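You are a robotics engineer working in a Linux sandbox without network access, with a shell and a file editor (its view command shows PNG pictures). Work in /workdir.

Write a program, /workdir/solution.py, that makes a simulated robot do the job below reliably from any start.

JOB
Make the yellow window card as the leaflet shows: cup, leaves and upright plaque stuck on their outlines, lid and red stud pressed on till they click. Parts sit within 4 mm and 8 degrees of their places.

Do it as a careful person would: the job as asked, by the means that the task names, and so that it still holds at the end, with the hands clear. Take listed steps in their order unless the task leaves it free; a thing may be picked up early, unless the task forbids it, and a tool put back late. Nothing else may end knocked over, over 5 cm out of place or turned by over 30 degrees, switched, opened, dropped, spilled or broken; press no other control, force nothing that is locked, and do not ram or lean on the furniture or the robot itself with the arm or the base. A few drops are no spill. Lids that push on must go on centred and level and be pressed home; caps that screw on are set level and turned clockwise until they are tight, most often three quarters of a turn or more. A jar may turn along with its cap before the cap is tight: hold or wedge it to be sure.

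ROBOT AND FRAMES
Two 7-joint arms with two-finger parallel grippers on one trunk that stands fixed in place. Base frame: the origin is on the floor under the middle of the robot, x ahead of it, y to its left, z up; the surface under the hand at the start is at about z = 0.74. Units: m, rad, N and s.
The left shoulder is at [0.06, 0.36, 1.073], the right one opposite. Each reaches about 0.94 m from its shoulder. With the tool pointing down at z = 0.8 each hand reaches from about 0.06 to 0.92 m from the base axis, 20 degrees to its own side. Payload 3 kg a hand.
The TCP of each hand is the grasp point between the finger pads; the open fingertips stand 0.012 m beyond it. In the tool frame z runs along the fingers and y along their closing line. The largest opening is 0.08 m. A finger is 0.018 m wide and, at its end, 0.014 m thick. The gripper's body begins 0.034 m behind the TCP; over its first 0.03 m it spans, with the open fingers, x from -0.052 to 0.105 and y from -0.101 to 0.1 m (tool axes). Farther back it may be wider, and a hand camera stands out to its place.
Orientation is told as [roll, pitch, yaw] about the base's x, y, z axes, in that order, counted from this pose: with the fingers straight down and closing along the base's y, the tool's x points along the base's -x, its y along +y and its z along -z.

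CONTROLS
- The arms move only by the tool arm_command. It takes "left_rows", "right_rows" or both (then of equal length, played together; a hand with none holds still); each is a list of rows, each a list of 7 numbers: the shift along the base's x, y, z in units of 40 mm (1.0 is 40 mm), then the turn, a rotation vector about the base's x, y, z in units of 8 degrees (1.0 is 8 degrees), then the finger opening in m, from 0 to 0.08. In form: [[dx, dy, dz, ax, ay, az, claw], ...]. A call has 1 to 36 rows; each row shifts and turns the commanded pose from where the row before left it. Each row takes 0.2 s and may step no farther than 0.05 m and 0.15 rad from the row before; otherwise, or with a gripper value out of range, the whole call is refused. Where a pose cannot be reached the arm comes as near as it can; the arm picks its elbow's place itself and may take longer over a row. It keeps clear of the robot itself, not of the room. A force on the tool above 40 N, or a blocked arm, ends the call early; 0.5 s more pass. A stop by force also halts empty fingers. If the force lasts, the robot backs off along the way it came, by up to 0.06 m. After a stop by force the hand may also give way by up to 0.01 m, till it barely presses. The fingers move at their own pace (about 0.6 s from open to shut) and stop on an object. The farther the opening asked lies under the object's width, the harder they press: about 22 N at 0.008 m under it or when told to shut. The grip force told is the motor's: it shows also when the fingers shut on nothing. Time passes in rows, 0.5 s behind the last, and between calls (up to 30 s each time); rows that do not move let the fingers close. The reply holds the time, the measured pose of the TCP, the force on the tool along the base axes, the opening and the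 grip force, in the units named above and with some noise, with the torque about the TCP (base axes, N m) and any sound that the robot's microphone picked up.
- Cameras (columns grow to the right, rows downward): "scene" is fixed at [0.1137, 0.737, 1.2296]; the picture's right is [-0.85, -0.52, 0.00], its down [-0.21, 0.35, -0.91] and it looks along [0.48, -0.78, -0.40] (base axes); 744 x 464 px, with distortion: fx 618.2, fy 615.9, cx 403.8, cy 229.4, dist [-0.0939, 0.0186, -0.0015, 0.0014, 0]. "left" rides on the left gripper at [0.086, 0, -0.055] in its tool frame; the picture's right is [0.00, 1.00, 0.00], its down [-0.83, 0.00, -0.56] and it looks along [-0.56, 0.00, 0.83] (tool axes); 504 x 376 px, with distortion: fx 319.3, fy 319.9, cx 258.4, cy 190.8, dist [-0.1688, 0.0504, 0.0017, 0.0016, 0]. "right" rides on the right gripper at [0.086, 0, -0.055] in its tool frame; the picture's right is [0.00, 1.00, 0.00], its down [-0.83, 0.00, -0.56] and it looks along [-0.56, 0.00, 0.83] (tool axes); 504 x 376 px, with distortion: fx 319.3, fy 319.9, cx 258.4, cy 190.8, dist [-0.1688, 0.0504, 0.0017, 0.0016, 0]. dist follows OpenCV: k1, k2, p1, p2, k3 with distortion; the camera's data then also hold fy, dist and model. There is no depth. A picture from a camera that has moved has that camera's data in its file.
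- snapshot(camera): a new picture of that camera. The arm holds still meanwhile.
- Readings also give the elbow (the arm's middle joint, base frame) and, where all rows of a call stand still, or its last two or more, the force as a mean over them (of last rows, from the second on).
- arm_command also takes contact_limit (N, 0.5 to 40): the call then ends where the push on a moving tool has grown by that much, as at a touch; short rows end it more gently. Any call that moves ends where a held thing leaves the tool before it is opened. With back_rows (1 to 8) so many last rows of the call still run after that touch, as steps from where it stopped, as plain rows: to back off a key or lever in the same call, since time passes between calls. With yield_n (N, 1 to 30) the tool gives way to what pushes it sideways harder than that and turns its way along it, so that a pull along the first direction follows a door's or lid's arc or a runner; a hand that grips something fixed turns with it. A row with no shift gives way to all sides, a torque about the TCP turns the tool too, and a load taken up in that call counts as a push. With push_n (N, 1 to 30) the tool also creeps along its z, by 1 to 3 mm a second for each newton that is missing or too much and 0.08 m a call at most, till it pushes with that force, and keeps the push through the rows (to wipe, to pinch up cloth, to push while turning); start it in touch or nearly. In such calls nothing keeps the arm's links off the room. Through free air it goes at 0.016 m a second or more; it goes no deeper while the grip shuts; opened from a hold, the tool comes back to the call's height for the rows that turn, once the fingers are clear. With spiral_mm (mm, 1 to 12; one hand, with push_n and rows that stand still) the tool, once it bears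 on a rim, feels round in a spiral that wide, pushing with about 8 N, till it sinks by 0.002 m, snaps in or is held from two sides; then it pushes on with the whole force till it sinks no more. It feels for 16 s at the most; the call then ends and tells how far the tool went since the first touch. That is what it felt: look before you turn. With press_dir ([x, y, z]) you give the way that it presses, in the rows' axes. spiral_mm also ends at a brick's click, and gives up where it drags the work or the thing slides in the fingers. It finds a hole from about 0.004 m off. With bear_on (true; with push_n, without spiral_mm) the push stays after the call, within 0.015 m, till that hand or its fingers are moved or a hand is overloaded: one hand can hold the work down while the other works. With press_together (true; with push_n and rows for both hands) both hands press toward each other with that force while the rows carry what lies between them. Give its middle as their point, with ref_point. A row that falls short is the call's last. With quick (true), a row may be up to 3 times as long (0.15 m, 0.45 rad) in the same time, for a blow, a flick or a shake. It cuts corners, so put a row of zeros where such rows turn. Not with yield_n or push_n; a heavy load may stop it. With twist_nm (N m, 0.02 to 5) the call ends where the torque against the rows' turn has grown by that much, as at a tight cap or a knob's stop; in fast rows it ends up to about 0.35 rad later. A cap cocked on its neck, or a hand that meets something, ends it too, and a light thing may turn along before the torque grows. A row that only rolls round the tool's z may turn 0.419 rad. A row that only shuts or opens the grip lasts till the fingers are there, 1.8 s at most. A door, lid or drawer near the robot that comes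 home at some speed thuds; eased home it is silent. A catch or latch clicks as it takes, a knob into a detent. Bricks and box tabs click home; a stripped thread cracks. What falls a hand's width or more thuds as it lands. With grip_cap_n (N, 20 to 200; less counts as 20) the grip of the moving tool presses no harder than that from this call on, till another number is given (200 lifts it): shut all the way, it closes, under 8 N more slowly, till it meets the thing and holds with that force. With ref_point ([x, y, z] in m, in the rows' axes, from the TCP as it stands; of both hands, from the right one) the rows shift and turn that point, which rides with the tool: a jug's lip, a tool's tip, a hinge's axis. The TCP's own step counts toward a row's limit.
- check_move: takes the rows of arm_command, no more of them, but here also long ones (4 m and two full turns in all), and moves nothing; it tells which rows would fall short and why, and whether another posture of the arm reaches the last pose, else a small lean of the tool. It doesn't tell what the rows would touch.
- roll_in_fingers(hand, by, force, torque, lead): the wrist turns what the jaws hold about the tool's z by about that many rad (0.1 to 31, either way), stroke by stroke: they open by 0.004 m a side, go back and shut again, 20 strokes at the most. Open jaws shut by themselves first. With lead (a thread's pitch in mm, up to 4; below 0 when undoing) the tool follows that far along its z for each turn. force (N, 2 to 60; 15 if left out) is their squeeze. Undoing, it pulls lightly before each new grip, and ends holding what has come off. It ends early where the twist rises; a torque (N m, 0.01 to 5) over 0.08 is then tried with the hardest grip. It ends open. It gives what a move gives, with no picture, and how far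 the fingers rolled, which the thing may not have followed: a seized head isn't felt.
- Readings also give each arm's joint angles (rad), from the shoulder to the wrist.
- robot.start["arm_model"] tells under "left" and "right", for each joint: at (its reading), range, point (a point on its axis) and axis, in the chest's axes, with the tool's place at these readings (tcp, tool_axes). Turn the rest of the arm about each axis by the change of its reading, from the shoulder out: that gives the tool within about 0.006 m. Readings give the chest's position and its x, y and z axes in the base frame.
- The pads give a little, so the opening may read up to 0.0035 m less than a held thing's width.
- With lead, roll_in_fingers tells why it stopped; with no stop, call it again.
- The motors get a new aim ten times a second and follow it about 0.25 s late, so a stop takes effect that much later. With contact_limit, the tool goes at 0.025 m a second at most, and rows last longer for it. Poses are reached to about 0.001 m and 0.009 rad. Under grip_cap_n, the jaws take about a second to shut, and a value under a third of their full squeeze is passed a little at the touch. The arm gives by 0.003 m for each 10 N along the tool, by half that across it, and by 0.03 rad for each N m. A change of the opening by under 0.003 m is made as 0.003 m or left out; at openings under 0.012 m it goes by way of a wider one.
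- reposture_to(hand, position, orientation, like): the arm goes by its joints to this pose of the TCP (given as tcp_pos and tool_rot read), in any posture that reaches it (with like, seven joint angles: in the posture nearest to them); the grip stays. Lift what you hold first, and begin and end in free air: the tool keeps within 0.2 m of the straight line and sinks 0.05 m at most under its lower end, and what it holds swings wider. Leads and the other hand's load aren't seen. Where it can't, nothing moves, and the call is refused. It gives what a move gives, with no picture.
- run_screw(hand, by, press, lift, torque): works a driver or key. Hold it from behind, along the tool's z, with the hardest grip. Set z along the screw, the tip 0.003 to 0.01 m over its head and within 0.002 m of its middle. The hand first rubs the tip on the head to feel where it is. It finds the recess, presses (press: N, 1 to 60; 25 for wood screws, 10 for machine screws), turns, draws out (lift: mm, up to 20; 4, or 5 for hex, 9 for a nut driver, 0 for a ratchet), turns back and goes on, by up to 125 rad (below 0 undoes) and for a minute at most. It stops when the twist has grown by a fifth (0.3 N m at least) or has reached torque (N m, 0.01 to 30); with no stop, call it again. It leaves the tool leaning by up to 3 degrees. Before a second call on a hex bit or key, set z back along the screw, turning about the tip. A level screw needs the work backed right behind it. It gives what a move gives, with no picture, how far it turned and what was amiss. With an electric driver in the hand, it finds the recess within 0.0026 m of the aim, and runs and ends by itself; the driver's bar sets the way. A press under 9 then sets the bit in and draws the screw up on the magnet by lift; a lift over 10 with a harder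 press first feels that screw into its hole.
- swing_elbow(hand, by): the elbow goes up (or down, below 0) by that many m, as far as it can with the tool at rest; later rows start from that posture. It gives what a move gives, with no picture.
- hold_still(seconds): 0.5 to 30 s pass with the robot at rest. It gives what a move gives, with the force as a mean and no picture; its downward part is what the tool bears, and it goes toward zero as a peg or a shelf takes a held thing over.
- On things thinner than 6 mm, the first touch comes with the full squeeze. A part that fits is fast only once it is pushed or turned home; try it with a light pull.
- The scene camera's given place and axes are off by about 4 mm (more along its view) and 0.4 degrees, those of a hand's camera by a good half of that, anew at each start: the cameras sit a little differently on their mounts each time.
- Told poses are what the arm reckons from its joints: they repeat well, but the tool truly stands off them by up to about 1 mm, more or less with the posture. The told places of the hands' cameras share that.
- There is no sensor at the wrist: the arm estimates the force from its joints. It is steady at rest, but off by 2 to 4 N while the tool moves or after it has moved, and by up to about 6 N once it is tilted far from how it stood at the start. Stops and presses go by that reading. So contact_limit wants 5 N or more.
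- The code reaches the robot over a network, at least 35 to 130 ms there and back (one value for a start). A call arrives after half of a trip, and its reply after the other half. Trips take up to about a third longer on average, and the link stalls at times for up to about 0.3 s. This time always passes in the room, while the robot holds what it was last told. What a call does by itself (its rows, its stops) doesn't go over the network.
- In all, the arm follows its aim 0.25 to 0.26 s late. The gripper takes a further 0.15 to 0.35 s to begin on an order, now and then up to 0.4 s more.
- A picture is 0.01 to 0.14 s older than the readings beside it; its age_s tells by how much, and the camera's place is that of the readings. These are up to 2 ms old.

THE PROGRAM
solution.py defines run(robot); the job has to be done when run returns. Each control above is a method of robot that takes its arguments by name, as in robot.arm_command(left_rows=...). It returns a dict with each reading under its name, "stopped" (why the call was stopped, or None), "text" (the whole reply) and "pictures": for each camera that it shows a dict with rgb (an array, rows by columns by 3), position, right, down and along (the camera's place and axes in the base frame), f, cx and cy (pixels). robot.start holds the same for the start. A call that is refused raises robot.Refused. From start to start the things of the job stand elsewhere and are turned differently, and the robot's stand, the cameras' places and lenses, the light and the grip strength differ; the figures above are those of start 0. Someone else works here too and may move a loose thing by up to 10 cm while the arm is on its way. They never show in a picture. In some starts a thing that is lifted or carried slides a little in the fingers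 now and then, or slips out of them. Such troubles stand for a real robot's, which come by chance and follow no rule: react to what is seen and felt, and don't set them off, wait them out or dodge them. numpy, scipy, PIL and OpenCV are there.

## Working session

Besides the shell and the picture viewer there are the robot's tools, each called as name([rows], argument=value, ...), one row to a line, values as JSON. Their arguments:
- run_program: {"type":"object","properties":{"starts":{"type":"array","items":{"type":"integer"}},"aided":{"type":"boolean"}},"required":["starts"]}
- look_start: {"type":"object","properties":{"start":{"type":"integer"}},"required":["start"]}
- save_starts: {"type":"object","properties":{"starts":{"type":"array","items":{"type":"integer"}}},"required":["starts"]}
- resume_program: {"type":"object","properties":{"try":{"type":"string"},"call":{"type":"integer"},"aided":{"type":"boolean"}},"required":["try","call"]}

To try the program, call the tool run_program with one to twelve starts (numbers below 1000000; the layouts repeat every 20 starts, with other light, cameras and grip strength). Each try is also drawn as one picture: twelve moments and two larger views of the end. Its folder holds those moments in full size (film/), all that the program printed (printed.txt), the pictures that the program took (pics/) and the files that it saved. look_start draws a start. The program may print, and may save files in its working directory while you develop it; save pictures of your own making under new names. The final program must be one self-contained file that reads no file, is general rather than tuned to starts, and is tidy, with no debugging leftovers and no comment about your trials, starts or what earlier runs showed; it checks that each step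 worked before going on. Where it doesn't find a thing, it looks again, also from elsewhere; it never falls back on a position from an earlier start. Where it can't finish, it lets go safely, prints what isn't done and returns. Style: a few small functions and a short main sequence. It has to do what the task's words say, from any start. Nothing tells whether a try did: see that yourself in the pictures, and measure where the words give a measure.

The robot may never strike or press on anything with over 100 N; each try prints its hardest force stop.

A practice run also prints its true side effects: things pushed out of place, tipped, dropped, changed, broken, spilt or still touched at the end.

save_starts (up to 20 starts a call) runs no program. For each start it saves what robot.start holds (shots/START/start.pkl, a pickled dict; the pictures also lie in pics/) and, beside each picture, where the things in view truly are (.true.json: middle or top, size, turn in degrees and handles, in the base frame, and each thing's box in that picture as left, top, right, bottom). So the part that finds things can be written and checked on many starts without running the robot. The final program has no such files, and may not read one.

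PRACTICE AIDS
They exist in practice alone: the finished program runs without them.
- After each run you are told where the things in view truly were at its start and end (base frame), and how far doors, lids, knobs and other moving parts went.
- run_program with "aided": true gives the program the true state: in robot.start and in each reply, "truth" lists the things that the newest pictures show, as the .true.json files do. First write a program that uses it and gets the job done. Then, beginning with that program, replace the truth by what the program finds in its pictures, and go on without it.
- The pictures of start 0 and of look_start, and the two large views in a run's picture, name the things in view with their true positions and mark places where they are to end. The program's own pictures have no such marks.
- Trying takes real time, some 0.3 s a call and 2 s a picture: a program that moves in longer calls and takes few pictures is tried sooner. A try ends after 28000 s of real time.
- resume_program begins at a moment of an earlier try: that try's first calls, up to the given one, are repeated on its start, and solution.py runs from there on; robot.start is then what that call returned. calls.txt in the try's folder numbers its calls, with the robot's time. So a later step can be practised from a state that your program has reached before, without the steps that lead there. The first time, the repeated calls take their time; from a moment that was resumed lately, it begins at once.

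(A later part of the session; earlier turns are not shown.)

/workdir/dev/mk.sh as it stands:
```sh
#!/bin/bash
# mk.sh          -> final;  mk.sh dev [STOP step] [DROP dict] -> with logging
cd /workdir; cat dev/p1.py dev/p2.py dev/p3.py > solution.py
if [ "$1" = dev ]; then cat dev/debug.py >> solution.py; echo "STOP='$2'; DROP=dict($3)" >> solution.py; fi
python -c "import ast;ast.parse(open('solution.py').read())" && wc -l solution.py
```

```bash
cd /workdir && cat dev/p3.py; cat dev/debug.py
```

```text
# ---------------------------------------------------------------- the steps

def sits(bench, hand, kind, place, limit):
    """Where the thing lies on the card, if that is within the limit of its place and not askew."""
    period = {'leaf': 180, 'plaque': 360}.get(kind)
    for off in bench.inspect(hand, kind, place):
        if gap(off, pose()) < limit and (not period or abs(wrap(angles(off)[0], 0, period)) < 5):
            return place @ pose(*off[:2, 3])


def stick_on(bench, kind, place, hand=None):
    """Sets a thing on its outline, unless the hand just left it there, and presses it fast."""
    for limit in np.linspace(0.0023, 0.0035, TRIES):
        if hand is None:
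            hand = bench.pick(kind, place, leans=(0,) if LOOKS[kind].period else LEANS)
            goal = bench.bring(hand, place)
            if goal is not None:
                hand.set_down(goal)
                hand.release()
            else:
                bench.things[kind] = []
        lies = sits(bench, hand, kind, place, limit)
        if lies is not None and bench.press_on(hand, kind, lies):
            if sits(bench, hand, kind, place, limit + 0.0005) is not None:
                return lies
        hand = None
    raise Unfinished(f'the {kind} does not sit on its outline')


def stick_cup(bench):
    bench.cup = stick_on(bench, 'cup', RING)


WIPE = (28, 0), (-6, 0), (0, 30), (0, -2), (-28, 0), (6, 0), (0, -30), (0, 2)


def level_beads(bench, hand):
    """Feels the cup's rim and wipes round just over it, which tips a bead that stands on its edge."""
    rim = pose(*(bench.card @ raised(bench.cup, TOPS['cup'] + 0.012))[:3, 3], angles(hand.pose)[0])
    hand.opening = 0.0
    bench.travel(hand, raised(rim @ pose(0.028), 0.015))
    if hand.set_down(rim @ pose(0.028)):
        rim[2, 3] = hand.pose[2, 3] + 0.001
        hand.move(*(rim @ pose(x, y) for x, y in 0.001 * np.array(WIPE)), step=0.008)


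def fill_cup(bench):
    """Lets each bead go below the rim, at the wall and a third of a turn from the others, so all lie flat."""
    floor, beads = raised(bench.cup, CUP_FLOOR), []
    spots = [pose(yaw=yaw) @ pose(0.012) for yaw in AROUND]
    for _ in range(3 * TRIES):
        spot = floor @ min(spots, key=lambda s: sum((gap(s, bead) - 0.021) ** 2 for bead in beads))
        place = spot @ pose(-0.004, 0, TOPS['cup'] - CUP_FLOOR - GRIPS['bead'].tips)
        hand = bench.pick('bead', place)
        goal = bench.bring(hand, place)
        if goal is not None:
            hand.set_down(goal)
            hand.move(pose(*0.004 * (bench.card @ spot)[:2, 0], 0.001) @ hand.pose, step=0.002)
            hand.release()
        elif len(bench.inspect(hand, 'bead', floor)) > len(beads):
            level_beads(bench, hand)
        beads = bench.inspect(hand, 'bead', floor)
        if len(beads) >= 3:
            return
    raise Unfinished('the beads do not get into the cup')


def close_cup(bench):
    """Sets the lid on the cup, lets go and presses on its middle till it clicks."""
    seat = raised(bench.cup, LID_SEAT)

    def over_cup(view):
        cup, share = fit([view], LOOKS['cup'], bench.card @ raised(seat, -LID_SEAT), (3, 3, 1, 0.1, 0.5, 0.5))
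        return pose(*within(bench.card, cup)[:2, 3], seat[2, 3]) if share > 0.5 else seat

    for _ in range(TRIES):
        hand = bench.pick('lid', seat)
        goal = bench.bring(hand, seat, aim=over_cup)
        if goal is not None:
            hand.clicked = False
            hand.set_down(goal)
            hand.release()
            for off in bench.inspect(hand, 'lid', seat):
                if gap(off, pose()) < 0.005 and not hand.clicked:
                    bench.press_on(hand, 'lid', seat @ pose(*off[:2, 3]), 25)
            if hand.clicked:
                stick_on(bench, 'lid', LID, hand)
                return
    raise Unfinished('the lid does not click')


def folding_place(bench):
    """Where both hands reach the card best, with its hinge to the left."""
    x, y = bench.board.mean(1)
    return pose(np.clip(0.62, x - 0.07, x + 0.04), np.clip(-0.03, y - 0.09, y + 0.05), BOARD, yaw=-90)


def ready_stud(bench, card):
    """Sees that the stud lies where the right hand gets it while the left one holds the card shut."""
    for _ in range(TRIES):
        stud = bench.locate('stud')
        (near, far), (right, _) = bench.board
        x, y = stud[:2, 3]
        if near < x < min(far - 0.02, 0.78) and right < y < card[1, 3] - 0.13:
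            return
        spot = bench.free_spot(card, (-0.26, -0.15))
        bench.set_aside(bench.pick('stud', within(bench.card, spot)), spot)
    raise Unfinished('the stud cannot be put within reach')


def turn_card(bench, target):
    """Carries the card by its lid to the target, turning it over the middle of the board."""
    for _ in range(TRIES):
        if gap(bench.card, target) < 0.02 and abs(angles(within(target, bench.card))[0]) < 8:
            return
        plans = {h: bench.plan_grasp(h, 'lid', bench.card @ LID, target @ LID, LEANS, True) for h in bench.hands}
        hand = min(plans, key=lambda h: plans[h][0])
        grip, hand.opening = LID @ plans[hand][1].pose, GRIPS['lid'].opening
        bench.travel(hand, raised(bench.card @ grip, HOVER))
        if not bench.track_card(hand.look()):
            bench.find_card(hand)
            continue
        if hand.take('lid', bench.card @ LID, plans[hand][1]):
            goal = raised(target @ grip, 0.035)
            middle = pose(bench.board[0].mean() - 0.04, target[1, 3], goal[2, 3])
            path = [np.c_[p[:, :3], middle[:, 3]] for p in (hand.pose, goal)]
            hand.move(*path, goal, step=0.02)
            bench.card = hand.pose @ np.linalg.inv(grip)
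            bench.card[2, 3] = BOARD
            if hand.holds():
                hand.set_down(target @ grip)
            hand.release()
        bench.things['cup'] = bench.things['lid'] = bench.things['bead'] = []
        stick_on(bench, 'lid', LID, hand)
    raise Unfinished('the card cannot be turned for folding')


def on_cover(card, radius, angle, lean):
    """The left hand's pose with its fingertips' edge on the cover, that far from the hinge."""
    return card @ pose(-0.05, -0.063, 0.0013, lean=-angle) @ pose(-radius, lean=angle + lean) @ pose(-0.009, 0, 0.012)


LIFTING = ((0.096, 9, 20), (0.095, 15, 25), (0.094, 22, 30), (0.092, 30, 35), (0.09, 45, 40),
           (0.088, 60, 45), (0.088, 75, 45), (0.088, 90, 45), (0.086, 100, 45))
FOLDING = (0.078, 110, 45), (0.064, 120, 40), (0.052, 130, 34), (0.042, 140, 27)
SHUTTING = (0.042, 150, 22), (0.042, 160, 20)


def fold_cover(bench):
    """The right hand pins the back panel while the left one swings the cover over and keeps it down."""
    left, right = bench.hands
    bench.find_card(left)
    card = bench.card
    left.opening, right.opening = 0.0, 0.08
    under = on_cover(card, 0.112, 4.5, 18)
    bench.travel(left, raised(under, 0.02))
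    left.move(under, step=0.01, contact_limit=6)
    left.busy = True
    pin = card @ pose(0.042, -0.054, 0.0013, 180, 17, 3) @ pose(0.009, 0.054, 0.012)
    bench.travel(right, raised(pin, 0.012))
    right.touch(raised(pin, -0.004), 5)
    right.press(15, bear_on=True)
    left.move(on_cover(card, 0.096, 5, 18), step=0.005)
    left.move(*(on_cover(card, *at) for at in LIFTING), step=0.012)
    left.move(*(on_cover(card, *at) for at in FOLDING), step=0.005)
    right.move(card @ pose(0.005, 0, 0.015) @ within(card, right.pose),
               card @ pose(0.085, 0, 0.075) @ within(card, right.pose), step=0.02)
    left.move(*(on_cover(card, *at) for at in SHUTTING), raised(on_cover(card, 0.042, 180, 20), 0.006), step=0.004)
    bench.card_kind = 'shut card'


def is_shut(bench):
    """Whether the right hand sees the pink flower that is printed round the window."""
    bench.travel(bench.right, raised(bench.card @ POST @ pose(yaw=180, lean=12), HOVER))
    view = bench.right.look()
    if not bench.track_card(view):
        return False
    petals = carry(bench.card @ RING, circle(37, 1)[None, np.arange(-7, 8), 0, :3])
    return np.mean(sample(view.tone['green'], view.pixels(petals)) < -0.03) > 0.6


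def press_stud(bench):
    """The right hand presses the stud home, leaning away from the left one, which then lets go."""
    for _ in range(TRIES):
        ready_stud(bench, folding_place(bench))
        hand = bench.pick('stud', POST, (12,))
        hand.clicked = False
        goal = bench.bring(hand, POST, turns=(180,))
        if goal is not None:
            hand.set_down(raised(goal, 0.002))
            if hand.holds() and not hand.clicked:
                hand.move(raised(hand.pose, -0.02), step=0.002, contact_limit=25)
            hand.release()
        if sits(bench, hand, 'stud', POST, 0.004) is not None and hand.clicked:
            bench.left.lift(0.04)
            bench.left.busy = False
            return
    raise Unfinished('the stud does not click')


def shut_card(bench):
    target = folding_place(bench)
    for _ in range(3):
        ready_stud(bench, target)
        turn_card(bench, target)
        fold_cover(bench)
        if is_shut(bench):
            return
        bench.left.lift(0.12)
        bench.left.busy, bench.card_kind = False, 'card'
        bench.find_card(bench.right)
    raise Unfinished('the cover does not fold shut')


STEPS = {'cup': stick_cup, 'beads': fill_cup, 'lid': close_cup, 'fold': shut_card, 'stud': press_stud,
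         'first leaf': lambda bench: stick_on(bench, 'leaf', LEAVES[0]),
         'second leaf': lambda bench: stick_on(bench, 'leaf', LEAVES[1]),
         'plaque': lambda bench: stick_on(bench, 'plaque', PLAQUE)}


def clear_away(bench):
    """Sets down what a hand still holds and takes both hands back."""
    for hand in bench.hands[::-1]:
        if hand.holds():
            hand.move(raised(hand.pose, TABLE - hand.pose[2, 3]), step=0.004, contact_limit=6)
            hand.release()
        hand.lift(0.03)
    for hand in bench.hands:
        bench.travel(hand, hand.home)


def run(robot):
    bench, to_do = Bench(robot), list(STEPS)
    try:
        for name, step in STEPS.items():
            step(bench)
            to_do.remove(name)
        print('The card is made.')
    except (Unfinished, robot.Refused) as trouble:
        print(f'Not done: {", ".join(to_do)} ({trouble}).')
    with suppress(Unfinished, robot.Refused):
        clear_away(bench)


# ======== dev only ========
import pickle, sys, traceback, os
np.set_printoptions(precision=1,suppress=True,linewidth=200)
LOG=open('log.txt','w'); SHOTS=[]; G={'truth':[], 'n':0}
def log(*a): print(*a,file=LOG,flush=True)
def fmt(p): return f'{np.round(p[:3,3]*1000,1).tolist()}{np.round(angles(p),1).tolist()}'.replace(', ',' ')
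def tkind(x):
    n=x['name']
    if 'leaflet' in n or 'cover' in n: return n.split()[-1]
    return {'yellow window card':'card','shaker cup':'cup','gold shaker bead':'bead','stick-on leaf':'leaf','stick-on plaque':'plaque','shaker lid':'lid','red press stud':'stud'}.get(n,n)
def true(kind,p):
    c=[x for x in G['truth'] if tkind(x)==kind.split()[-1]]
    if not c: return 'T?'
    x=min(c,key=lambda x:np.linalg.norm(np.array(x['centre'])-p[:3,3]))
    e=(carry(p,np.array([0,0,x['size'][2]/2]))-x['centre'])*1000
    return f"Terr{np.round(e,1).tolist()} yaw{x['yaw']} tilt{x['tilt']}".replace(', ',' ')
class Spy:
    def __init__(s,r): s.r=r; s.start=r.start; s.Refused=r.Refused
    def __getattr__(s,n):
        def f(**k):
            d=getattr(s.r,n)(**k); G['n']+=1
            if n=='snapshot':
                G['truth']=d.get('truth') or []; h=G['bench'].left if k['camera']=='left' else G['bench'].right
                p=dict(d['pictures'][k['camera']]); p['rgb']=cv2.imencode('.png',p['rgb'])[1]
                who=[fr.name for fr in traceback.extract_stack() if fr.name not in('f','w','look','<lambda>','run','<module>','<listcomp>')][-2:]
                SHOTS.append(dict(n=G['n'],who=who,side=h.side,pic=p,truth=G['truth'],pose=h.pose,kind=h.kind,held=h.held,mount=h.mount,card=G['bench'].card,board=G['bench'].board,card_kind=G['bench'].card_kind))
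                log(G['n'],'  snap',h.side[0],'/'.join(who))
            elif n=='swing_elbow': log(G['n'],'repost',k['hand'],d[k['hand']+'_joint angles'],d[k['hand']+'_elbow'],d['stopped'])
            elif n=='arm_command':
                G['truth']=d.get('truth') or G['truth']
                side='left' if 'left_rows' in k else 'right'; o={a:b for a,b in k.items() if 'rows' not in a and a!='press_dir'}
                if o or d['stopped'] or d.get('heard'):
                    log(G['n'],'   ',side[0],o,'z',d[side+'_tcp_pos'][2],'w',d[side+'_width'],'F',d[side+'_wrist_force'],(d['stopped'] or '')[:60],d.get('heard') or '')
            if 'right_elbow' in d: G['ey']=min(G.get('ey',0),d['right_elbow'][1])
            return d
        return f
def spy(cls,name,after):
    g=getattr(cls,name) if cls else globals()[name]
    def w(*a,**k):
        r=g(*a,**k); m=after(r,*a,**k)
        if m: log(G['n'],name,m)
        return r
    setattr(cls,name,w) if cls else globals().__setitem__(name,w)
_fit=fit
def fit(*a,**k):
    r=_fit(*a,**k); G['share']=round(float(r[1]),2); G['last']=(G.get('last',[])+[G['share']])[-3:]; return r
spy(Bench,'__init__',lambda r,b,robot:G.__setitem__('bench',b))
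spy(Bench,'survey',lambda r,b,*a:str({k:len(v) for k,v in b.things.items()})+(' card '+fmt(b.card) if b.card is not None else ''))
spy(Bench,'track_card',lambda r,b,v:f"{r} {G['share']} {fmt(b.card)} {true('card',b.card)}")
spy(Bench,'find_card',lambda r,b,h:f"{fmt(b.card)} {true('card',b.card)}")
spy(Bench,'check_hold',lambda r,b,h,v:f"{r} {h.kind} {G['last']} {fmt(h.held)} {true(h.kind,h.pose@h.held) if r else ''}")
spy(Bench,'inspect',lambda r,b,h,k,p:k+f" {G['share']} "+' '.join(fmt(t)+true(k,b.card@p@t) for t in r))
spy(Bench,'grasp',lambda r,b,h,k,t,g,v:f"{r} {h.side} {k} {fmt(t)} grip {angles(g.pose)} {'SPARE' if g.spare else ''}")
spy(None,'pinpoint',lambda r,v,k,t:'None' if r is None else fmt(r)+true(k,r))
spy(None,'is_shut',lambda r,b:str(r))
spy(Bench,'set_aside',lambda r,b,h,s:fmt(s))
spy(Bench,'travel',lambda r,b,h,g:np.linalg.norm((h.pose-g)[:3,3])>.002 and f"off {(h.pose-g)[:3,3]*1000} at {fmt(g)}")
_travel=Bench.travel; RNG=np.random.default_rng(); G['drops']={}
def travel(b,h,g):
    caller=[fr.name for fr in traceback.extract_stack()][-2]
    key=(G.get('step'),h.kind)
    if caller=='bring' and h.kind in DROP and G['drops'].get(key,0)<DROP[h.kind] and (gap(g,h.pose)>.02):
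        G['drops'][key]=G['drops'].get(key,0)+1
        f=RNG.choice([0.02,RNG.uniform(),RNG.uniform(0,.5),RNG.uniform(.7,1),1]) if STOP!='lid' else 1-RNG.uniform(0,.02)/gap(g,h.pose); k=h.kind
        at=pose(*(h.pose[:3,3]*(1-f)+g[:3,3]*f),*(h.attitude(h.pose)*(1-f)+h.attitude(g)*f)); at[2,3]=max(at[2,3],BOARD+CARRY+.015)
        _travel(b,h,at); p=h.pose@h.held; h.set_fingers(min(h.width+.008,.08)); h.set_fingers(0); h.send(np.zeros((3,6)))
        h.look(); c=[x for x in G['truth'] if tkind(x)==k]
        x=min(c,key=lambda x:np.linalg.norm(np.array(x['centre'][:2])-p[:2,3])) if c else None
        log(G['n'],'DROP',k,round(f,2),fmt(p),x and (x['centre'],x['yaw'],'tilt',x['tilt']))
    return _travel(b,h,g)
Bench.travel=travel
_run=run
def run(robot):
    for n in list(STEPS):
        def w(b,n=n,f=STEPS[n]):
            log(G['n'],'=== step',n); G['step']=n
            if n==STOP: raise Unfinished('dev stop')
            f(b)
        STEPS[n]=w
    try: _run(Spy(robot))
    except Exception: traceback.print_exc(file=LOG); print(traceback.format_exc()[-400:])
    finally:
        log('END',[(tkind(x),x['centre'],x.get('yaw'),x.get('tilt')) for x in G['truth']])
        pickle.dump(SHOTS,open('shots.pkl','wb')); LOG.close()
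def TL(k): return [(x['centre'],x['yaw'],x['tilt']) for x in G['truth'] if tkind(x)==k]
spy(Bench,'turn',lambda r,b,k,t,on_edge:f"{k} {fmt(t)} edge {on_edge} -> {TL(k)}")
spy(Bench,'hand_over',lambda r,b,h,w:f"{r.side} {r.kind} {r.width} min elbow y {G.pop('ey')}")
def _lb(r,b,h): h.lift(.06); h.look(); return str(TL('bead'))
spy(None,'level_beads',_lb)
def flip_test(b):
    b.survey()
    for k in ('leaf','plaque'):
        t=b.things[k][0]; b.forget(t,[k]); b.turn(k,t@pose(yaw=90*(k=='leaf')),on_edge=False)
        b.turn_up(k,b.survey())
        if k=='leaf': continue
        t=min(b.things[k],key=lambda t:t[2,3])@pose(yaw=90*(k=='leaf')); b.forget(t,[k])
        h,g=b.handiest(t,[gripping(BY_ENDS[k],y,24) for y in (0,180)]); h.opening=g.opening; b.travel(h,raised(t@g.pose,CLOSE))
        if h.take(k,t,g):
            h.held=pose(0,0,-.025,lean=52); b.set_aside(h,b.free_spot(t)); log(G['n'],'STOOD',TL(k))
        for _ in range(2): b.turn_up(k,b.survey())
    raise Unfinished('dev stop')
_run2=run
def run(robot):
    if STOP=='flip': STEPS['cup']=flip_test
    _run2(robot)
def creep_test(b):
    b.survey(); h=b.right
    for t,off in zip(b.things['leaf'],(3,12)):
        g=gripping(BY_ENDS['leaf'],0,0); t=t@pose(yaw=90); t=min(t,t@pose(yaw=180),key=lambda t:abs(angles(t)[0]-10))
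        h.opening=g.opening; b.travel(h,raised(t@g.pose,CLOSE)); h.take('leaf',t@pose(yaw=off),g); W=[h.width]
        for i in range(8): h.send(np.zeros((10,6))); W.append(h.width)
        for i in range(4): h.move(h.pose@pose(.05*(-1)**(i+1))); W.append(h.width)
        h.look(); print(off,W,TL('leaf')); h.kind='leaf'; b.set_aside(h,b.free_spot(t))
    raise Unfinished('dev stop')
_run3=run
def run(robot):
    if STOP=='creep': STEPS['cup']=creep_test
    _run3(robot)
```

```bash
cd /workdir && dev/mk.sh dev && cat dev/end.py && cat dev/lg.sh
```

```text
1240 solution.py
"""end.py RUN : end errors in the card frame from the END line of aided logs"""
import sys,glob,numpy as np
for d in sorted(glob.glob(f'/workdir/runs/{sys.argv[1]}_*')):
    L=open(d+'/log.txt').read(); T=eval(L.strip().split('\n')[-1][4:]); c=[t for t in T if t[0]=='card']
    if not c: print(d[-3:],'no card'); continue
    c=c[0]; a=np.radians(c[2]); R=np.array([[np.cos(a),np.sin(a)],[-np.sin(a),np.cos(a)]]); o=[]
    for k,u,v,y in (('cup',0,30,None),('leaf',-16,-27,-35),('leaf',13,-32,35),('plaque',0,-60,0)):
        E=[(R@(np.array(t[1][:2])-c[1][:2])*1000-[u,v],t) for t in T if t[0]==k]
        if E:
            e,t=min(E,key=lambda e:np.linalg.norm(e[0])); o.append(f"{k[0]}({e[0]:+.0f},{e[1]:+.0f}"+('' if y is None else f",{(t[2]-c[2]-y+90)%180-90:+.0f}d")+')')
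    print(d[-12:],*o,'grasps failed',L.count('grasp False'),'lost',L.count('check_hold False'),'track',L.count('track_card False'),'surveys',L.count(' survey {'),open(d+'/printed.txt').read()[:12])
#!/bin/bash
# lg.sh RUN from to : compact log between call numbers
awk -v a=${2:-0} -v b=${3:-9999} '$1>=a && $1<=b' /workdir/runs/$1*/log.txt | grep -v "grip_cap\|snap [lr] .*bring\|snap [lr] .*inspect" | sed -e 's/stopped in row \([0-9]*\) ([a-z]* hand): the force.*chang[a-z]*/STOP\1/' -e "s/{'contact_limit': \([0-9]*\)}/c\1/" -e 's/ tilt0//g' -e 's/-0\.0/0/g; s/\b0\.0\b/0/g' | cut -c1-${4:-170}
```

run_program(starts=[320,321,322,323,324,325,326,327,328,329,330,331], aided=true)

```text
start 320: the program ran to its end; ended at 473 s after 314 calls; force stops 0; side effects: none; picture: runs/052_start320/film.png
truly, at the start (base frame, m): yellow window card middle [0.62, -0.085, 0.754], turned -90.0 degrees; shaker cup middle [0.584, 0.134, 0.758], turned -61.0 degrees; gold shaker bead middle [0.506, -0.082, 0.754], turned -30.0 degrees; gold shaker bead middle [0.529, 0.123, 0.754], turned -92.0 degrees; gold shaker bead middle [0.472, 0.286, 0.754], turned 14.0 degrees; stick-on leaf middle [0.68, -0.235, 0.761], turned -90.0 degrees; stick-on leaf middle [0.68, -0.305, 0.761], turned -90.0 degrees; stick-on plaque middle [0.6, -0.27, 0.761], turned -90.0 degrees; shaker lid middle [0.67, 0.319, 0.755], turned 59.0 degrees; red press stud middle [0.453, -0.159, 0.755], turned 50.0 degrees; yellow window card cover middle [0.611, 0.014, 0.76], turned to 11.0 degrees (shut 180.0, open 0.0); pink project board middle [0.59, -0.035, 0.749], turned -90.0 degrees
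truly, at the end (base frame, m): yellow window card middle [0.624, -0.036, 0.754], turned -90.0 degrees; shaker cup middle [0.655, -0.037, 0.759], turned -60.0 degrees; gold shaker bead middle [0.665, -0.039, 0.759], turned -29.0 degrees; gold shaker bead middle [0.653, -0.024, 0.759], turned -91.0 degrees; gold shaker bead middle [0.646, -0.044, 0.759], turned 17.0 degrees; stick-on leaf middle [0.592, -0.049, 0.756], turned 126.0 degrees; stick-on leaf middle [0.597, -0.019, 0.756], turned -125.0 degrees; stick-on plaque middle [0.563, -0.036, 0.756], turned -89.0 degrees; shaker lid middle [0.655, -0.037, 0.766], turned 60.0 degrees; red press stud middle [0.605, -0.073, 0.758], turned 142.0 degrees
truly, parts that move: yellow window card cover turns from 180 (shut) to 0 (open) degrees: 11 at the start, 11 to 180.1 on the way, 179.7 at the end
The card is made.

start 321: the program ran to its end; ended at 500 s after 321 calls; force stops 0; side effects: none; picture: runs/052_start321/film.png
truly, at the start (base frame, m): yellow window card middle [0.586, -0.028, 0.754], turned 21.0 degrees; shaker cup middle [0.475, 0.121, 0.758], turned 178.0 degrees; gold shaker bead middle [0.57, 0.112, 0.754], turned -95.0 degrees; gold shaker bead middle [0.747, -0.053, 0.754], turned 136.0 degrees; gold shaker bead middle [0.698, 0.089, 0.754], turned -53.0 degrees; stick-on leaf middle [0.68, -0.235, 0.761], turned -90.0 degrees; stick-on leaf middle [0.68, -0.305, 0.761], turned -90.0 degrees; stick-on plaque middle [0.6, -0.27, 0.761], turned -90.0 degrees; shaker lid middle [0.755, 0.253, 0.753], turned -171.0 degrees; red press stud middle [0.745, -0.275, 0.755], turned -51.0 degrees; yellow window card cover middle [0.496, -0.071, 0.76], turned to 11.0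 degrees (shut 180.0, open 0.0); pink project board middle [0.59, -0.035, 0.749], turned -90.0 degrees
truly, at the end (base frame, m): yellow window card middle [0.625, -0.032, 0.754], turned -90.0 degrees; shaker cup middle [0.655, -0.031, 0.76], turned 69.0 degrees; gold shaker bead middle [0.659, -0.025, 0.759], turned 155.0 degrees; gold shaker bead middle [0.643, -0.036, 0.759], turned 29.0 degrees; gold shaker bead middle [0.659, -0.042, 0.759], turned -163.0 degrees; stick-on leaf middle [0.594, -0.045, 0.756], turned 125.0 degrees; stick-on leaf middle [0.599, -0.015, 0.756], turned -125.0 degrees; stick-on plaque middle [0.564, -0.032, 0.756], turned -90.0 degrees; shaker lid middle [0.655, -0.031, 0.765], turned 79.0 degrees; red press stud middle [0.605, -0.068, 0.758], turned 40.0 degrees
truly, parts that move: yellow window card cover turns from 180 (shut) to 0 (open) degrees: 11 at the start, 11 to 180.1 on the way, 179.7 at the end
The card is made.

start 322: the program ran to its end; ended at 510 s after 351 calls; force stops 0; side effects: none; picture: runs/052_start322/film.png
truly, at the start (base frame, m): yellow window card middle [0.683, 0.053, 0.754], turned 125.0 degrees; shaker cup middle [0.696, 0.394, 0.758], turned -10.0 degrees; gold shaker bead middle [0.862, 0.366, 0.754], turned 59.0 degrees; gold shaker bead middle [0.767, 0.312, 0.754], turned -109.0 degrees; gold shaker bead middle [0.755, 0.19, 0.754], turned -44.0 degrees; stick-on leaf middle [0.83, -0.135, 0.761], turned -90.0 degrees; stick-on leaf middle [0.83, -0.205, 0.761], turned -90.0 degrees; stick-on plaque middle [0.75, -0.17, 0.761], turned -90.0 degrees; shaker lid middle [0.593, 0.242, 0.755], turned -97.0 degrees; red press stud middle [0.675, -0.213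, 0.755], turned -146.0 degrees; yellow window card cover middle [0.747, -0.023, 0.76], turned to 11.0 degrees (shut 180.0, open 0.0)
truly, at the end (base frame, m): yellow window card middle [0.678, -0.032, 0.754], turned -88.0 degrees; shaker cup middle [0.708, -0.03, 0.759], turned 132.0 degrees; gold shaker bead middle [0.709, -0.021, 0.759], turned -160.0 degrees; gold shaker bead middle [0.696, -0.031, 0.759], turned -3.0 degrees; gold shaker bead middle [0.71, -0.039, 0.759], turned 96.0 degrees; stick-on leaf middle [0.647, -0.047, 0.756], turned 127.0 degrees; stick-on leaf middle [0.65, -0.017, 0.756], turned -122.0 degrees; stick-on plaque middle [0.617, -0.035, 0.756], turned -88.0 degrees; shaker lid middle [0.708, -0.03, 0.766], turned 55.0 degrees; red press stud middle [0.659, -0.07, 0.758], turned -53.0 degrees
truly, parts that move: yellow window card cover turns from 180 (shut) to 0 (open) degrees: 11 at the start, 11 to 180.1 on the way, 179.7 at the end
The card is made.

start 323: the program ran to its end; ended at 464 s after 298 calls; force stops 0; side effects: none; picture: runs/052_start323/film.png
truly, at the start (base frame, m): yellow window card middle [0.59, 0.058, 0.754], turned -8.0 degrees; shaker cup middle [0.537, 0.296, 0.758], turned -99.0 degrees; gold shaker bead middle [0.518, 0.381, 0.754], turned 140.0 degrees; gold shaker bead middle [0.561, 0.421, 0.754], turned -76.0 degrees; gold shaker bead middle [0.763, 0.331, 0.744], turned -125.0 degrees; stick-on leaf middle [0.68, -0.135, 0.761], turned -90.0 degrees; stick-on leaf middle [0.68, -0.205, 0.761], turned -90.0 degrees; stick-on plaque middle [0.6, -0.17, 0.761], turned -90.0 degrees; shaker lid middle [0.7, 0.364, 0.755], turned 28.0 degrees; red press stud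 middle [0.722, -0.001, 0.755], turned 100.0 degrees; yellow window card cover middle [0.491, 0.063, 0.76], turned to 11.0 degrees (shut 180.0, open 0.0); pink project board middle [0.59, 0.065, 0.749], turned -90.0 degrees
truly, at the end (base frame, m): yellow window card middle [0.625, -0.03, 0.754], turned -89.0 degrees; shaker cup middle [0.656, -0.029, 0.759], turned -178.0 degrees; gold shaker bead middle [0.648, -0.034, 0.759], turned 62.0 degrees; gold shaker bead middle [0.655, -0.016, 0.759], turned -152.0 degrees; gold shaker bead middle [0.666, -0.032, 0.759], turned 156.0 degrees; stick-on leaf middle [0.594, -0.043, 0.756], turned 127.0 degrees; stick-on leaf middle [0.599, -0.014, 0.756], turned -124.0 degrees; stick-on plaque middle [0.564, -0.03, 0.756], turned -89.0 degrees; shaker lid middle [0.656, -0.029, 0.766], turned -51.0 degrees; red press stud middle [0.606, -0.067, 0.758], turned -163.0 degrees; pink project board middle [0.59, 0.065, 0.749], turned -90.0 degrees
truly, parts that move: yellow window card cover turns from 180 (shut) to 0 (open) degrees: 11 at the start, 11 to 180.1 on the way, 179.7 at the end
The card is made.

start 324: the program ran to its end; ended at 445 s after 283 calls; force stops 0; side effects: none; picture: runs/052_start324/film.png
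truly, at the start (base frame, m): yellow window card middle [0.627, -0.004, 0.754], turned -179.0 degrees; shaker cup middle [0.796, 0.257, 0.758], turned -56.0 degrees; gold shaker bead middle [0.504, 0.15, 0.754], turned -20.0 degrees; gold shaker bead middle [0.531, -0.086, 0.754], turned -65.0 degrees; gold shaker bead middle [0.524, 0.014, 0.754], turned 69.0 degrees; stick-on leaf middle [0.73, -0.235, 0.761], turned -90.0 degrees; stick-on leaf middle [0.73, -0.305, 0.761], turned -90.0 degrees; stick-on plaque middle [0.65, -0.27, 0.761], turned -90.0 degrees; shaker lid middle [0.724, 0.356, 0.755], turned 121.0 degrees; red press stud middle [0.707, -0.387, 0.755], turned -74.0 degrees; pink project board middle [0.64, -0.035, 0.749], turned -90.0 degrees; yellow window card cover middle [0.726, 0.007, 0.76], turned to 11.0 degrees (shut 180.0, open 0.0)
truly, at the end (base frame, m): yellow window card middle [0.629, -0.033, 0.754], turned -90.0 degrees; shaker cup middle [0.659, -0.033, 0.76], turned 34.0 degrees; gold shaker bead middle [0.657, -0.026, 0.759], turned 68.0 degrees; gold shaker bead middle [0.67, -0.039, 0.759], turned 27.0 degrees; gold shaker bead middle [0.649, -0.04, 0.759], turned 160.0 degrees; stick-on leaf middle [0.598, -0.046, 0.756], turned 125.0 degrees; stick-on leaf middle [0.603, -0.016, 0.756], turned -125.0 degrees; stick-on plaque middle [0.567, -0.033, 0.756], turned -90.0 degrees; shaker lid middle [0.659, -0.033, 0.765], turned -149.0 degrees; red press stud middle [0.609, -0.07, 0.758], turned 17.0 degrees
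truly, parts that move: yellow window card cover turns from 180 (shut) to 0 (open) degrees: 11 at the start, 11 to 180.1 on the way, 179.7 at the end
The card is made.

start 325: the program ran to its end; ended at 463 s after 300 calls; force stops 0; side effects: none; picture: runs/052_start325/film.png
truly, at the start (base frame, m): yellow window card middle [0.713, 0.065, 0.754], turned -107.0 degrees; shaker cup middle [0.559, 0.142, 0.758], turned 95.0 degrees; gold shaker bead middle [0.676, 0.322, 0.754], turned -46.0 degrees; gold shaker bead middle [0.604, 0.231, 0.754], turned -7.0 degrees; gold shaker bead middle [0.727, 0.431, 0.754], turned 29.0 degrees; stick-on leaf middle [0.78, -0.135, 0.761], turned -90.0 degrees; stick-on leaf middle [0.78, -0.205, 0.761], turned -90.0 degrees; stick-on plaque middle [0.7, -0.17, 0.761], turned -90.0 degrees; shaker lid middle [0.755, 0.281, 0.757], turned -90.0 degrees; red press stud middle [0.785, -0.287, 0.755], turned 100.0 degrees; yellow window card cover middle [0.734, 0.163, 0.76], turned to 11.0 degrees (shut 180.0, open 0.0); pink project board middle [0.69, 0.065, 0.749], turned -90.0 degrees; window card leaflet middle [0.998, 0.019, 0.873], turned -91.0 degrees
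truly, at the end (base frame, m): yellow window card middle [0.625, -0.033, 0.754], turned -89.0 degrees; shaker cup middle [0.655, -0.033, 0.759], turned 116.0 degrees; gold shaker bead middle [0.665, -0.036, 0.759], turned -26.0 degrees; gold shaker bead middle [0.654, -0.024, 0.759], turned 15.0 degrees; gold shaker bead middle [0.644, -0.037, 0.759], turned 49.0 degrees; stick-on leaf middle [0.593, -0.047, 0.756], turned 126.0 degrees; stick-on leaf middle [0.599, -0.017, 0.756], turned -124.0 degrees; stick-on plaque middle [0.563, -0.034, 0.756], turned -89.0 degrees; shaker lid middle [0.655, -0.033, 0.765], turned -69.0 degrees; red press stud middle [0.605, -0.07, 0.758], turned -165.0 degrees
truly, parts that move: yellow window card cover turns from 180 (shut) to 0 (open) degrees: 11 at the start, 11 to 180.1 on the way, 179.7 at the end
The card is made.

start 326: the program ran to its end; ended at 451 s after 297 calls; force stops 0; side effects: none; picture: runs/052_start326/film.png
truly, at the start (base frame, m): yellow window card middle [0.72, -0.135, 0.754], turned -90.0 degrees; shaker cup middle [0.57, 0.109, 0.758], turned 20.0 degrees; gold shaker bead middle [0.636, 0.131, 0.754], turned -84.0 degrees; gold shaker bead middle [0.588, -0.069, 0.754], turned -112.0 degrees; gold shaker bead middle [0.617, -0.102, 0.754], turned 75.0 degrees; stick-on leaf middle [0.78, -0.285, 0.761], turned -90.0 degrees; stick-on leaf middle [0.78, -0.355, 0.761], turned -90.0 degrees; stick-on plaque middle [0.7, -0.32, 0.761], turned -90.0 degrees; shaker lid middle [0.798, 0.078, 0.756], turned 171.0 degrees; red press stud middle [0.749, -0.211, 0.755], turned -138.0 degrees; yellow window card cover middle [0.711, -0.036, 0.76], turned to 11.0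 degrees (shut 180.0, open 0.0); pink project board middle [0.69, -0.085, 0.749], turned -90.0 degrees
truly, at the end (base frame, m): yellow window card middle [0.628, -0.042, 0.754], turned -89.0 degrees; shaker cup middle [0.657, -0.04, 0.759], turned -5.0 degrees; gold shaker bead middle [0.657, -0.029, 0.759], turned -82.0 degrees; gold shaker bead middle [0.645, -0.044, 0.759], turned -86.0 degrees; gold shaker bead middle [0.665, -0.044, 0.759], turned 77.0 degrees; stick-on leaf middle [0.601, -0.025, 0.756], turned -124.0 degrees; stick-on leaf middle [0.596, -0.055, 0.756], turned 126.0 degrees; stick-on plaque middle [0.566, -0.043, 0.756], turned -89.0 degrees; shaker lid middle [0.657, -0.04, 0.766], turned 141.0 degrees; red press stud middle [0.608, -0.079, 0.758], turned -47.0 degrees
truly, parts that move: yellow window card cover turns from 180 (shut) to 0 (open) degrees: 11 at the start, 11 to 180.1 on the way, 179.7 at the end
The card is made.

start 327: the program ran to its end; ended at 461 s after 302 calls; force stops 0; side effects: none; picture: runs/052_start327/film.png
truly, at the start (base frame, m): yellow window card middle [0.546, 0.185, 0.755], turned -171.0 degrees; shaker cup middle [0.495, 0.318, 0.758], turned 45.0 degrees; gold shaker bead middle [0.419, 0.092, 0.754], turned -84.0 degrees; gold shaker bead middle [0.539, 0.442, 0.754], turned 131.0 degrees; gold shaker bead middle [0.671, 0.315, 0.754], turned 45.0 degrees; stick-on leaf middle [0.63, -0.135, 0.761], turned -90.0 degrees; stick-on leaf middle [0.63, -0.205, 0.761], turned -90.0 degrees; stick-on plaque middle [0.55, -0.17, 0.761], turned -90.0 degrees; shaker lid middle [0.64, 0.411, 0.755], turned 122.0 degrees; red press stud middle [0.713, -0.256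, 0.745], turned -75.0 degrees; yellow window card cover middle [0.642, 0.209, 0.762], turned to 11.0 degrees (shut 180.0, open 0.0); pink project board middle [0.54, 0.065, 0.749], turned -90.0 degrees; window card leaflet middle [0.875, -0.014, 0.873], turned -94.0 degrees
truly, at the end (base frame, m): yellow window card middle [0.585, -0.032, 0.754], turned -91.0 degrees; shaker cup middle [0.614, -0.033, 0.76], turned 124.0 degrees; gold shaker bead middle [0.625, -0.037, 0.759], turned -5.0 degrees; gold shaker bead middle [0.608, -0.042, 0.759], turned -149.0 degrees; gold shaker bead middle [0.613, -0.022, 0.759], turned 84.0 degrees; stick-on leaf middle [0.555, -0.045, 0.756], turned 125.0 degrees; stick-on leaf middle [0.56, -0.015, 0.756], turned -125.0 degrees; stick-on plaque middle [0.524, -0.032, 0.756], turned -90.0 degrees; shaker lid middle [0.614, -0.032, 0.766], turned -159.0 degrees; red press stud middle [0.565, -0.069, 0.758], turned 16.0 degrees; pink project board middle [0.54, 0.065, 0.749], turned -90.0 degrees; yellow window card cover middle [0.577, -0.032, 0.753], turned to 179.7 degrees (shut 180.0, open 0.0)
truly, parts that move: yellow window card cover turns from 180 (shut) to 0 (open) degrees: 11 at the start, 11 to 180.1 on the way, 179.7 at the end
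The card is made.

start 328: the program ran to its end; ended at 538 s after 356 calls; force stops 0; side effects: none; picture: runs/052_start328/film.png
truly, at the start (base frame, m): yellow window card middle [0.562, -0.042, 0.754], turned 167.0 degrees; shaker cup middle [0.52, 0.113, 0.758], turned -131.0 degrees; gold shaker bead middle [0.536, 0.289, 0.754], turned 139.0 degrees; gold shaker bead middle [0.646, 0.089, 0.754], turned 58.0 degrees; gold shaker bead middle [0.736, 0.323, 0.754], turned -89.0 degrees; stick-on leaf middle [0.68, -0.235, 0.761], turned -90.0 degrees; stick-on leaf middle [0.68, -0.305, 0.761], turned -90.0 degrees; stick-on plaque middle [0.6, -0.27, 0.761], turned -90.0 degrees; shaker lid middle [0.614, 0.336, 0.755], turned -104.0 degrees; red press stud middle [0.566, -0.207, 0.755], turned 137.0 degrees; pink project board middle [0.59, -0.035, 0.749], turned -90.0 degrees; yellow window card cover middle [0.661, -0.057, 0.76], turned to 11.0 degrees (shut 180.0, open 0.0); window card leaflet middle [0.888, 0.047, 0.873], turned -97.0 degrees
truly, at the end (base frame, m): yellow window card middle [0.624, -0.032, 0.754], turned -90.0 degrees; shaker cup middle [0.654, -0.032, 0.759], turned -29.0 degrees; gold shaker bead middle [0.666, -0.034, 0.759], turned -122.0 degrees; gold shaker bead middle [0.652, -0.021, 0.759], turned 153.0 degrees; stick-on leaf middle [0.593, -0.047, 0.756], turned 125.0 degrees; stick-on leaf middle [0.597, -0.016, 0.756], turned -125.0 degrees; stick-on plaque middle [0.562, -0.032, 0.756], turned -90.0 degrees; shaker lid middle [0.654, -0.031, 0.766], turned -3.0 degrees; red press stud middle [0.604, -0.069, 0.758], turned -133.0 degrees
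truly, parts that move: yellow window card cover turns from 180 (shut) to 0 (open) degrees: 11 at the start, 11 to 180.1 on the way, 179.7 at the end
The card is made.

start 329: the program ran to its end; ended at 445 s after 298 calls; force stops 0; side effects: none; picture: runs/052_start329/film.png
truly, at the start (base frame, m): yellow window card middle [0.659, 0.022, 0.754], turned 99.0 degrees; shaker cup middle [0.688, 0.387, 0.758], turned 73.0 degrees; gold shaker bead middle [0.682, 0.163, 0.754], turned -54.0 degrees; gold shaker bead middle [0.629, 0.391, 0.754], turned 101.0 degrees; gold shaker bead middle [0.556, 0.388, 0.754], turned 138.0 degrees; stick-on leaf middle [0.68, -0.185, 0.761], turned -90.0 degrees; stick-on leaf middle [0.68, -0.255, 0.761], turned -90.0 degrees; stick-on plaque middle [0.6, -0.22, 0.761], turned -90.0 degrees; shaker lid middle [0.486, 0.168, 0.755], turned 123.0 degrees; red press stud middle [0.478, 0.072, 0.755], turned -57.0 degrees; yellow window card cover middle [0.683, -0.075, 0.76], turned to 11.0 degrees (shut 180.0, open 0.0); pink project board middle [0.59, 0.015, 0.749], turned -90.0 degrees; window card leaflet middle [0.893, 0.06, 0.873], turned -83.0 degrees
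truly, at the end (base frame, m): yellow window card middle [0.629, -0.031, 0.754], turned -90.0 degrees; shaker cup middle [0.659, -0.032, 0.759], turned -117.0 degrees; gold shaker bead middle [0.663, -0.044, 0.759], turned 121.0 degrees; gold shaker bead middle [0.663, -0.027, 0.759], turned -103.0 degrees; gold shaker bead middle [0.648, -0.034, 0.759], turned -53.0 degrees; stick-on leaf middle [0.602, -0.016, 0.756], turned -125.0 degrees; stick-on leaf middle [0.597, -0.045, 0.756], turned 125.0 degrees; stick-on plaque middle [0.567, -0.032, 0.756], turned -90.0 degrees; shaker lid middle [0.659, -0.032, 0.765], turned -66.0 degrees; red press stud middle [0.609, -0.068, 0.758], turned 31.0 degrees
truly, parts that move: yellow window card cover turns from 180 (shut) to 0 (open) degrees: 11 at the start, 10.9 to 180.1 on the way, 179.7 at the end
The card is made.

start 330: the program ran to its end; ended at 470 s after 304 calls; force stops 0; side effects: none; picture: runs/052_start330/film.png
truly, at the start (base frame, m): yellow window card middle [0.698, -0.067, 0.754], turned -116.0 degrees; shaker cup middle [0.54, 0.175, 0.758], turned -106.0 degrees; gold shaker bead middle [0.6, 0.06, 0.754], turned -36.0 degrees; gold shaker bead middle [0.682, 0.265, 0.754], turned -131.0 degrees; gold shaker bead middle [0.737, 0.162, 0.754], turned 37.0 degrees; stick-on leaf middle [0.78, -0.185, 0.761], turned -90.0 degrees; stick-on leaf middle [0.78, -0.255, 0.761], turned -90.0 degrees; stick-on plaque middle [0.7, -0.22, 0.761], turned -90.0 degrees; shaker lid middle [0.821, 0.219, 0.755], turned 81.0 degrees; red press stud middle [0.843, -0.124, 0.755], turned -78.0 degrees; yellow window card cover middle [0.734, 0.025, 0.76], turned to 11.0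 degrees (shut 180.0, open 0.0); pink project board middle [0.69, 0.015, 0.749], turned -90.0 degrees
truly, at the end (base frame, m): yellow window card middle [0.629, -0.035, 0.754], turned -89.0 degrees; shaker cup middle [0.659, -0.034, 0.759], turned -105.0 degrees; gold shaker bead middle [0.655, -0.026, 0.759], turned -2.0 degrees; gold shaker bead middle [0.67, -0.041, 0.759], turned -130.0 degrees; gold shaker bead middle [0.649, -0.041, 0.759], turned 66.0 degrees; stick-on leaf middle [0.602, -0.019, 0.756], turned -124.0 degrees; stick-on leaf middle [0.597, -0.047, 0.756], turned 125.0 degrees; stick-on plaque middle [0.567, -0.036, 0.756], turned -89.0 degrees; shaker lid middle [0.659, -0.034, 0.765], turned 82.0 degrees; red press stud middle [0.61, -0.072, 0.758], turned -8.0 degrees
truly, parts that move: yellow window card cover turns from 180 (shut) to 0 (open) degrees: 11 at the start, 11 to 180.1 on the way, 179.7 at the end
The card is made.

start 331: the program ran to its end; ended at 467 s after 300 calls; force stops 0; side effects: none; picture: runs/052_start331/film.png
truly, at the start (base frame, m): yellow window card middle [0.577, -0.083, 0.754], turned -158.0 degrees; shaker cup middle [0.692, 0.106, 0.758], turned -54.0 degrees; gold shaker bead middle [0.805, 0.28, 0.754], turned -160.0 degrees; gold shaker bead middle [0.584, 0.23, 0.754], turned 148.0 degrees; gold shaker bead middle [0.538, 0.048, 0.754], turned -154.0 degrees; stick-on leaf middle [0.78, -0.235, 0.761], turned -90.0 degrees; stick-on leaf middle [0.78, -0.305, 0.761], turned -90.0 degrees; stick-on plaque middle [0.7, -0.27, 0.761], turned -90.0 degrees; shaker lid middle [0.603, 0.317, 0.755], turned 23.0 degrees; red press stud middle [0.582, 0.065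, 0.755], turned 153.0 degrees; yellow window card cover middle [0.665, -0.038, 0.76], turned to 11.0 degrees (shut 180.0, open 0.0); pink project board middle [0.69, -0.035, 0.749], turned -90.0 degrees
truly, at the end (base frame, m): yellow window card middle [0.629, -0.032, 0.754], turned -91.0 degrees; shaker cup middle [0.66, -0.032, 0.759], turned 16.0 degrees; gold shaker bead middle [0.657, -0.023, 0.759], turned -90.0 degrees; gold shaker bead middle [0.661, -0.043, 0.759], turned -142.0 degrees; gold shaker bead middle [0.672, -0.032, 0.759], turned -87.0 degrees; stick-on leaf middle [0.597, -0.043, 0.756], turned 124.0 degrees; stick-on leaf middle [0.603, -0.015, 0.756], turned -126.0 degrees; stick-on plaque middle [0.568, -0.03, 0.756], turned -91.0 degrees; shaker lid middle [0.66, -0.032, 0.765], turned 92.0 degrees; red press stud middle [0.609, -0.068, 0.758], turned -116.0 degrees
truly, parts that move: yellow window card cover turns from 180 (shut) to 0 (open) degrees: 11 at the start, 11 to 180.1 on the way, 179.7 at the end
The card is made.
```

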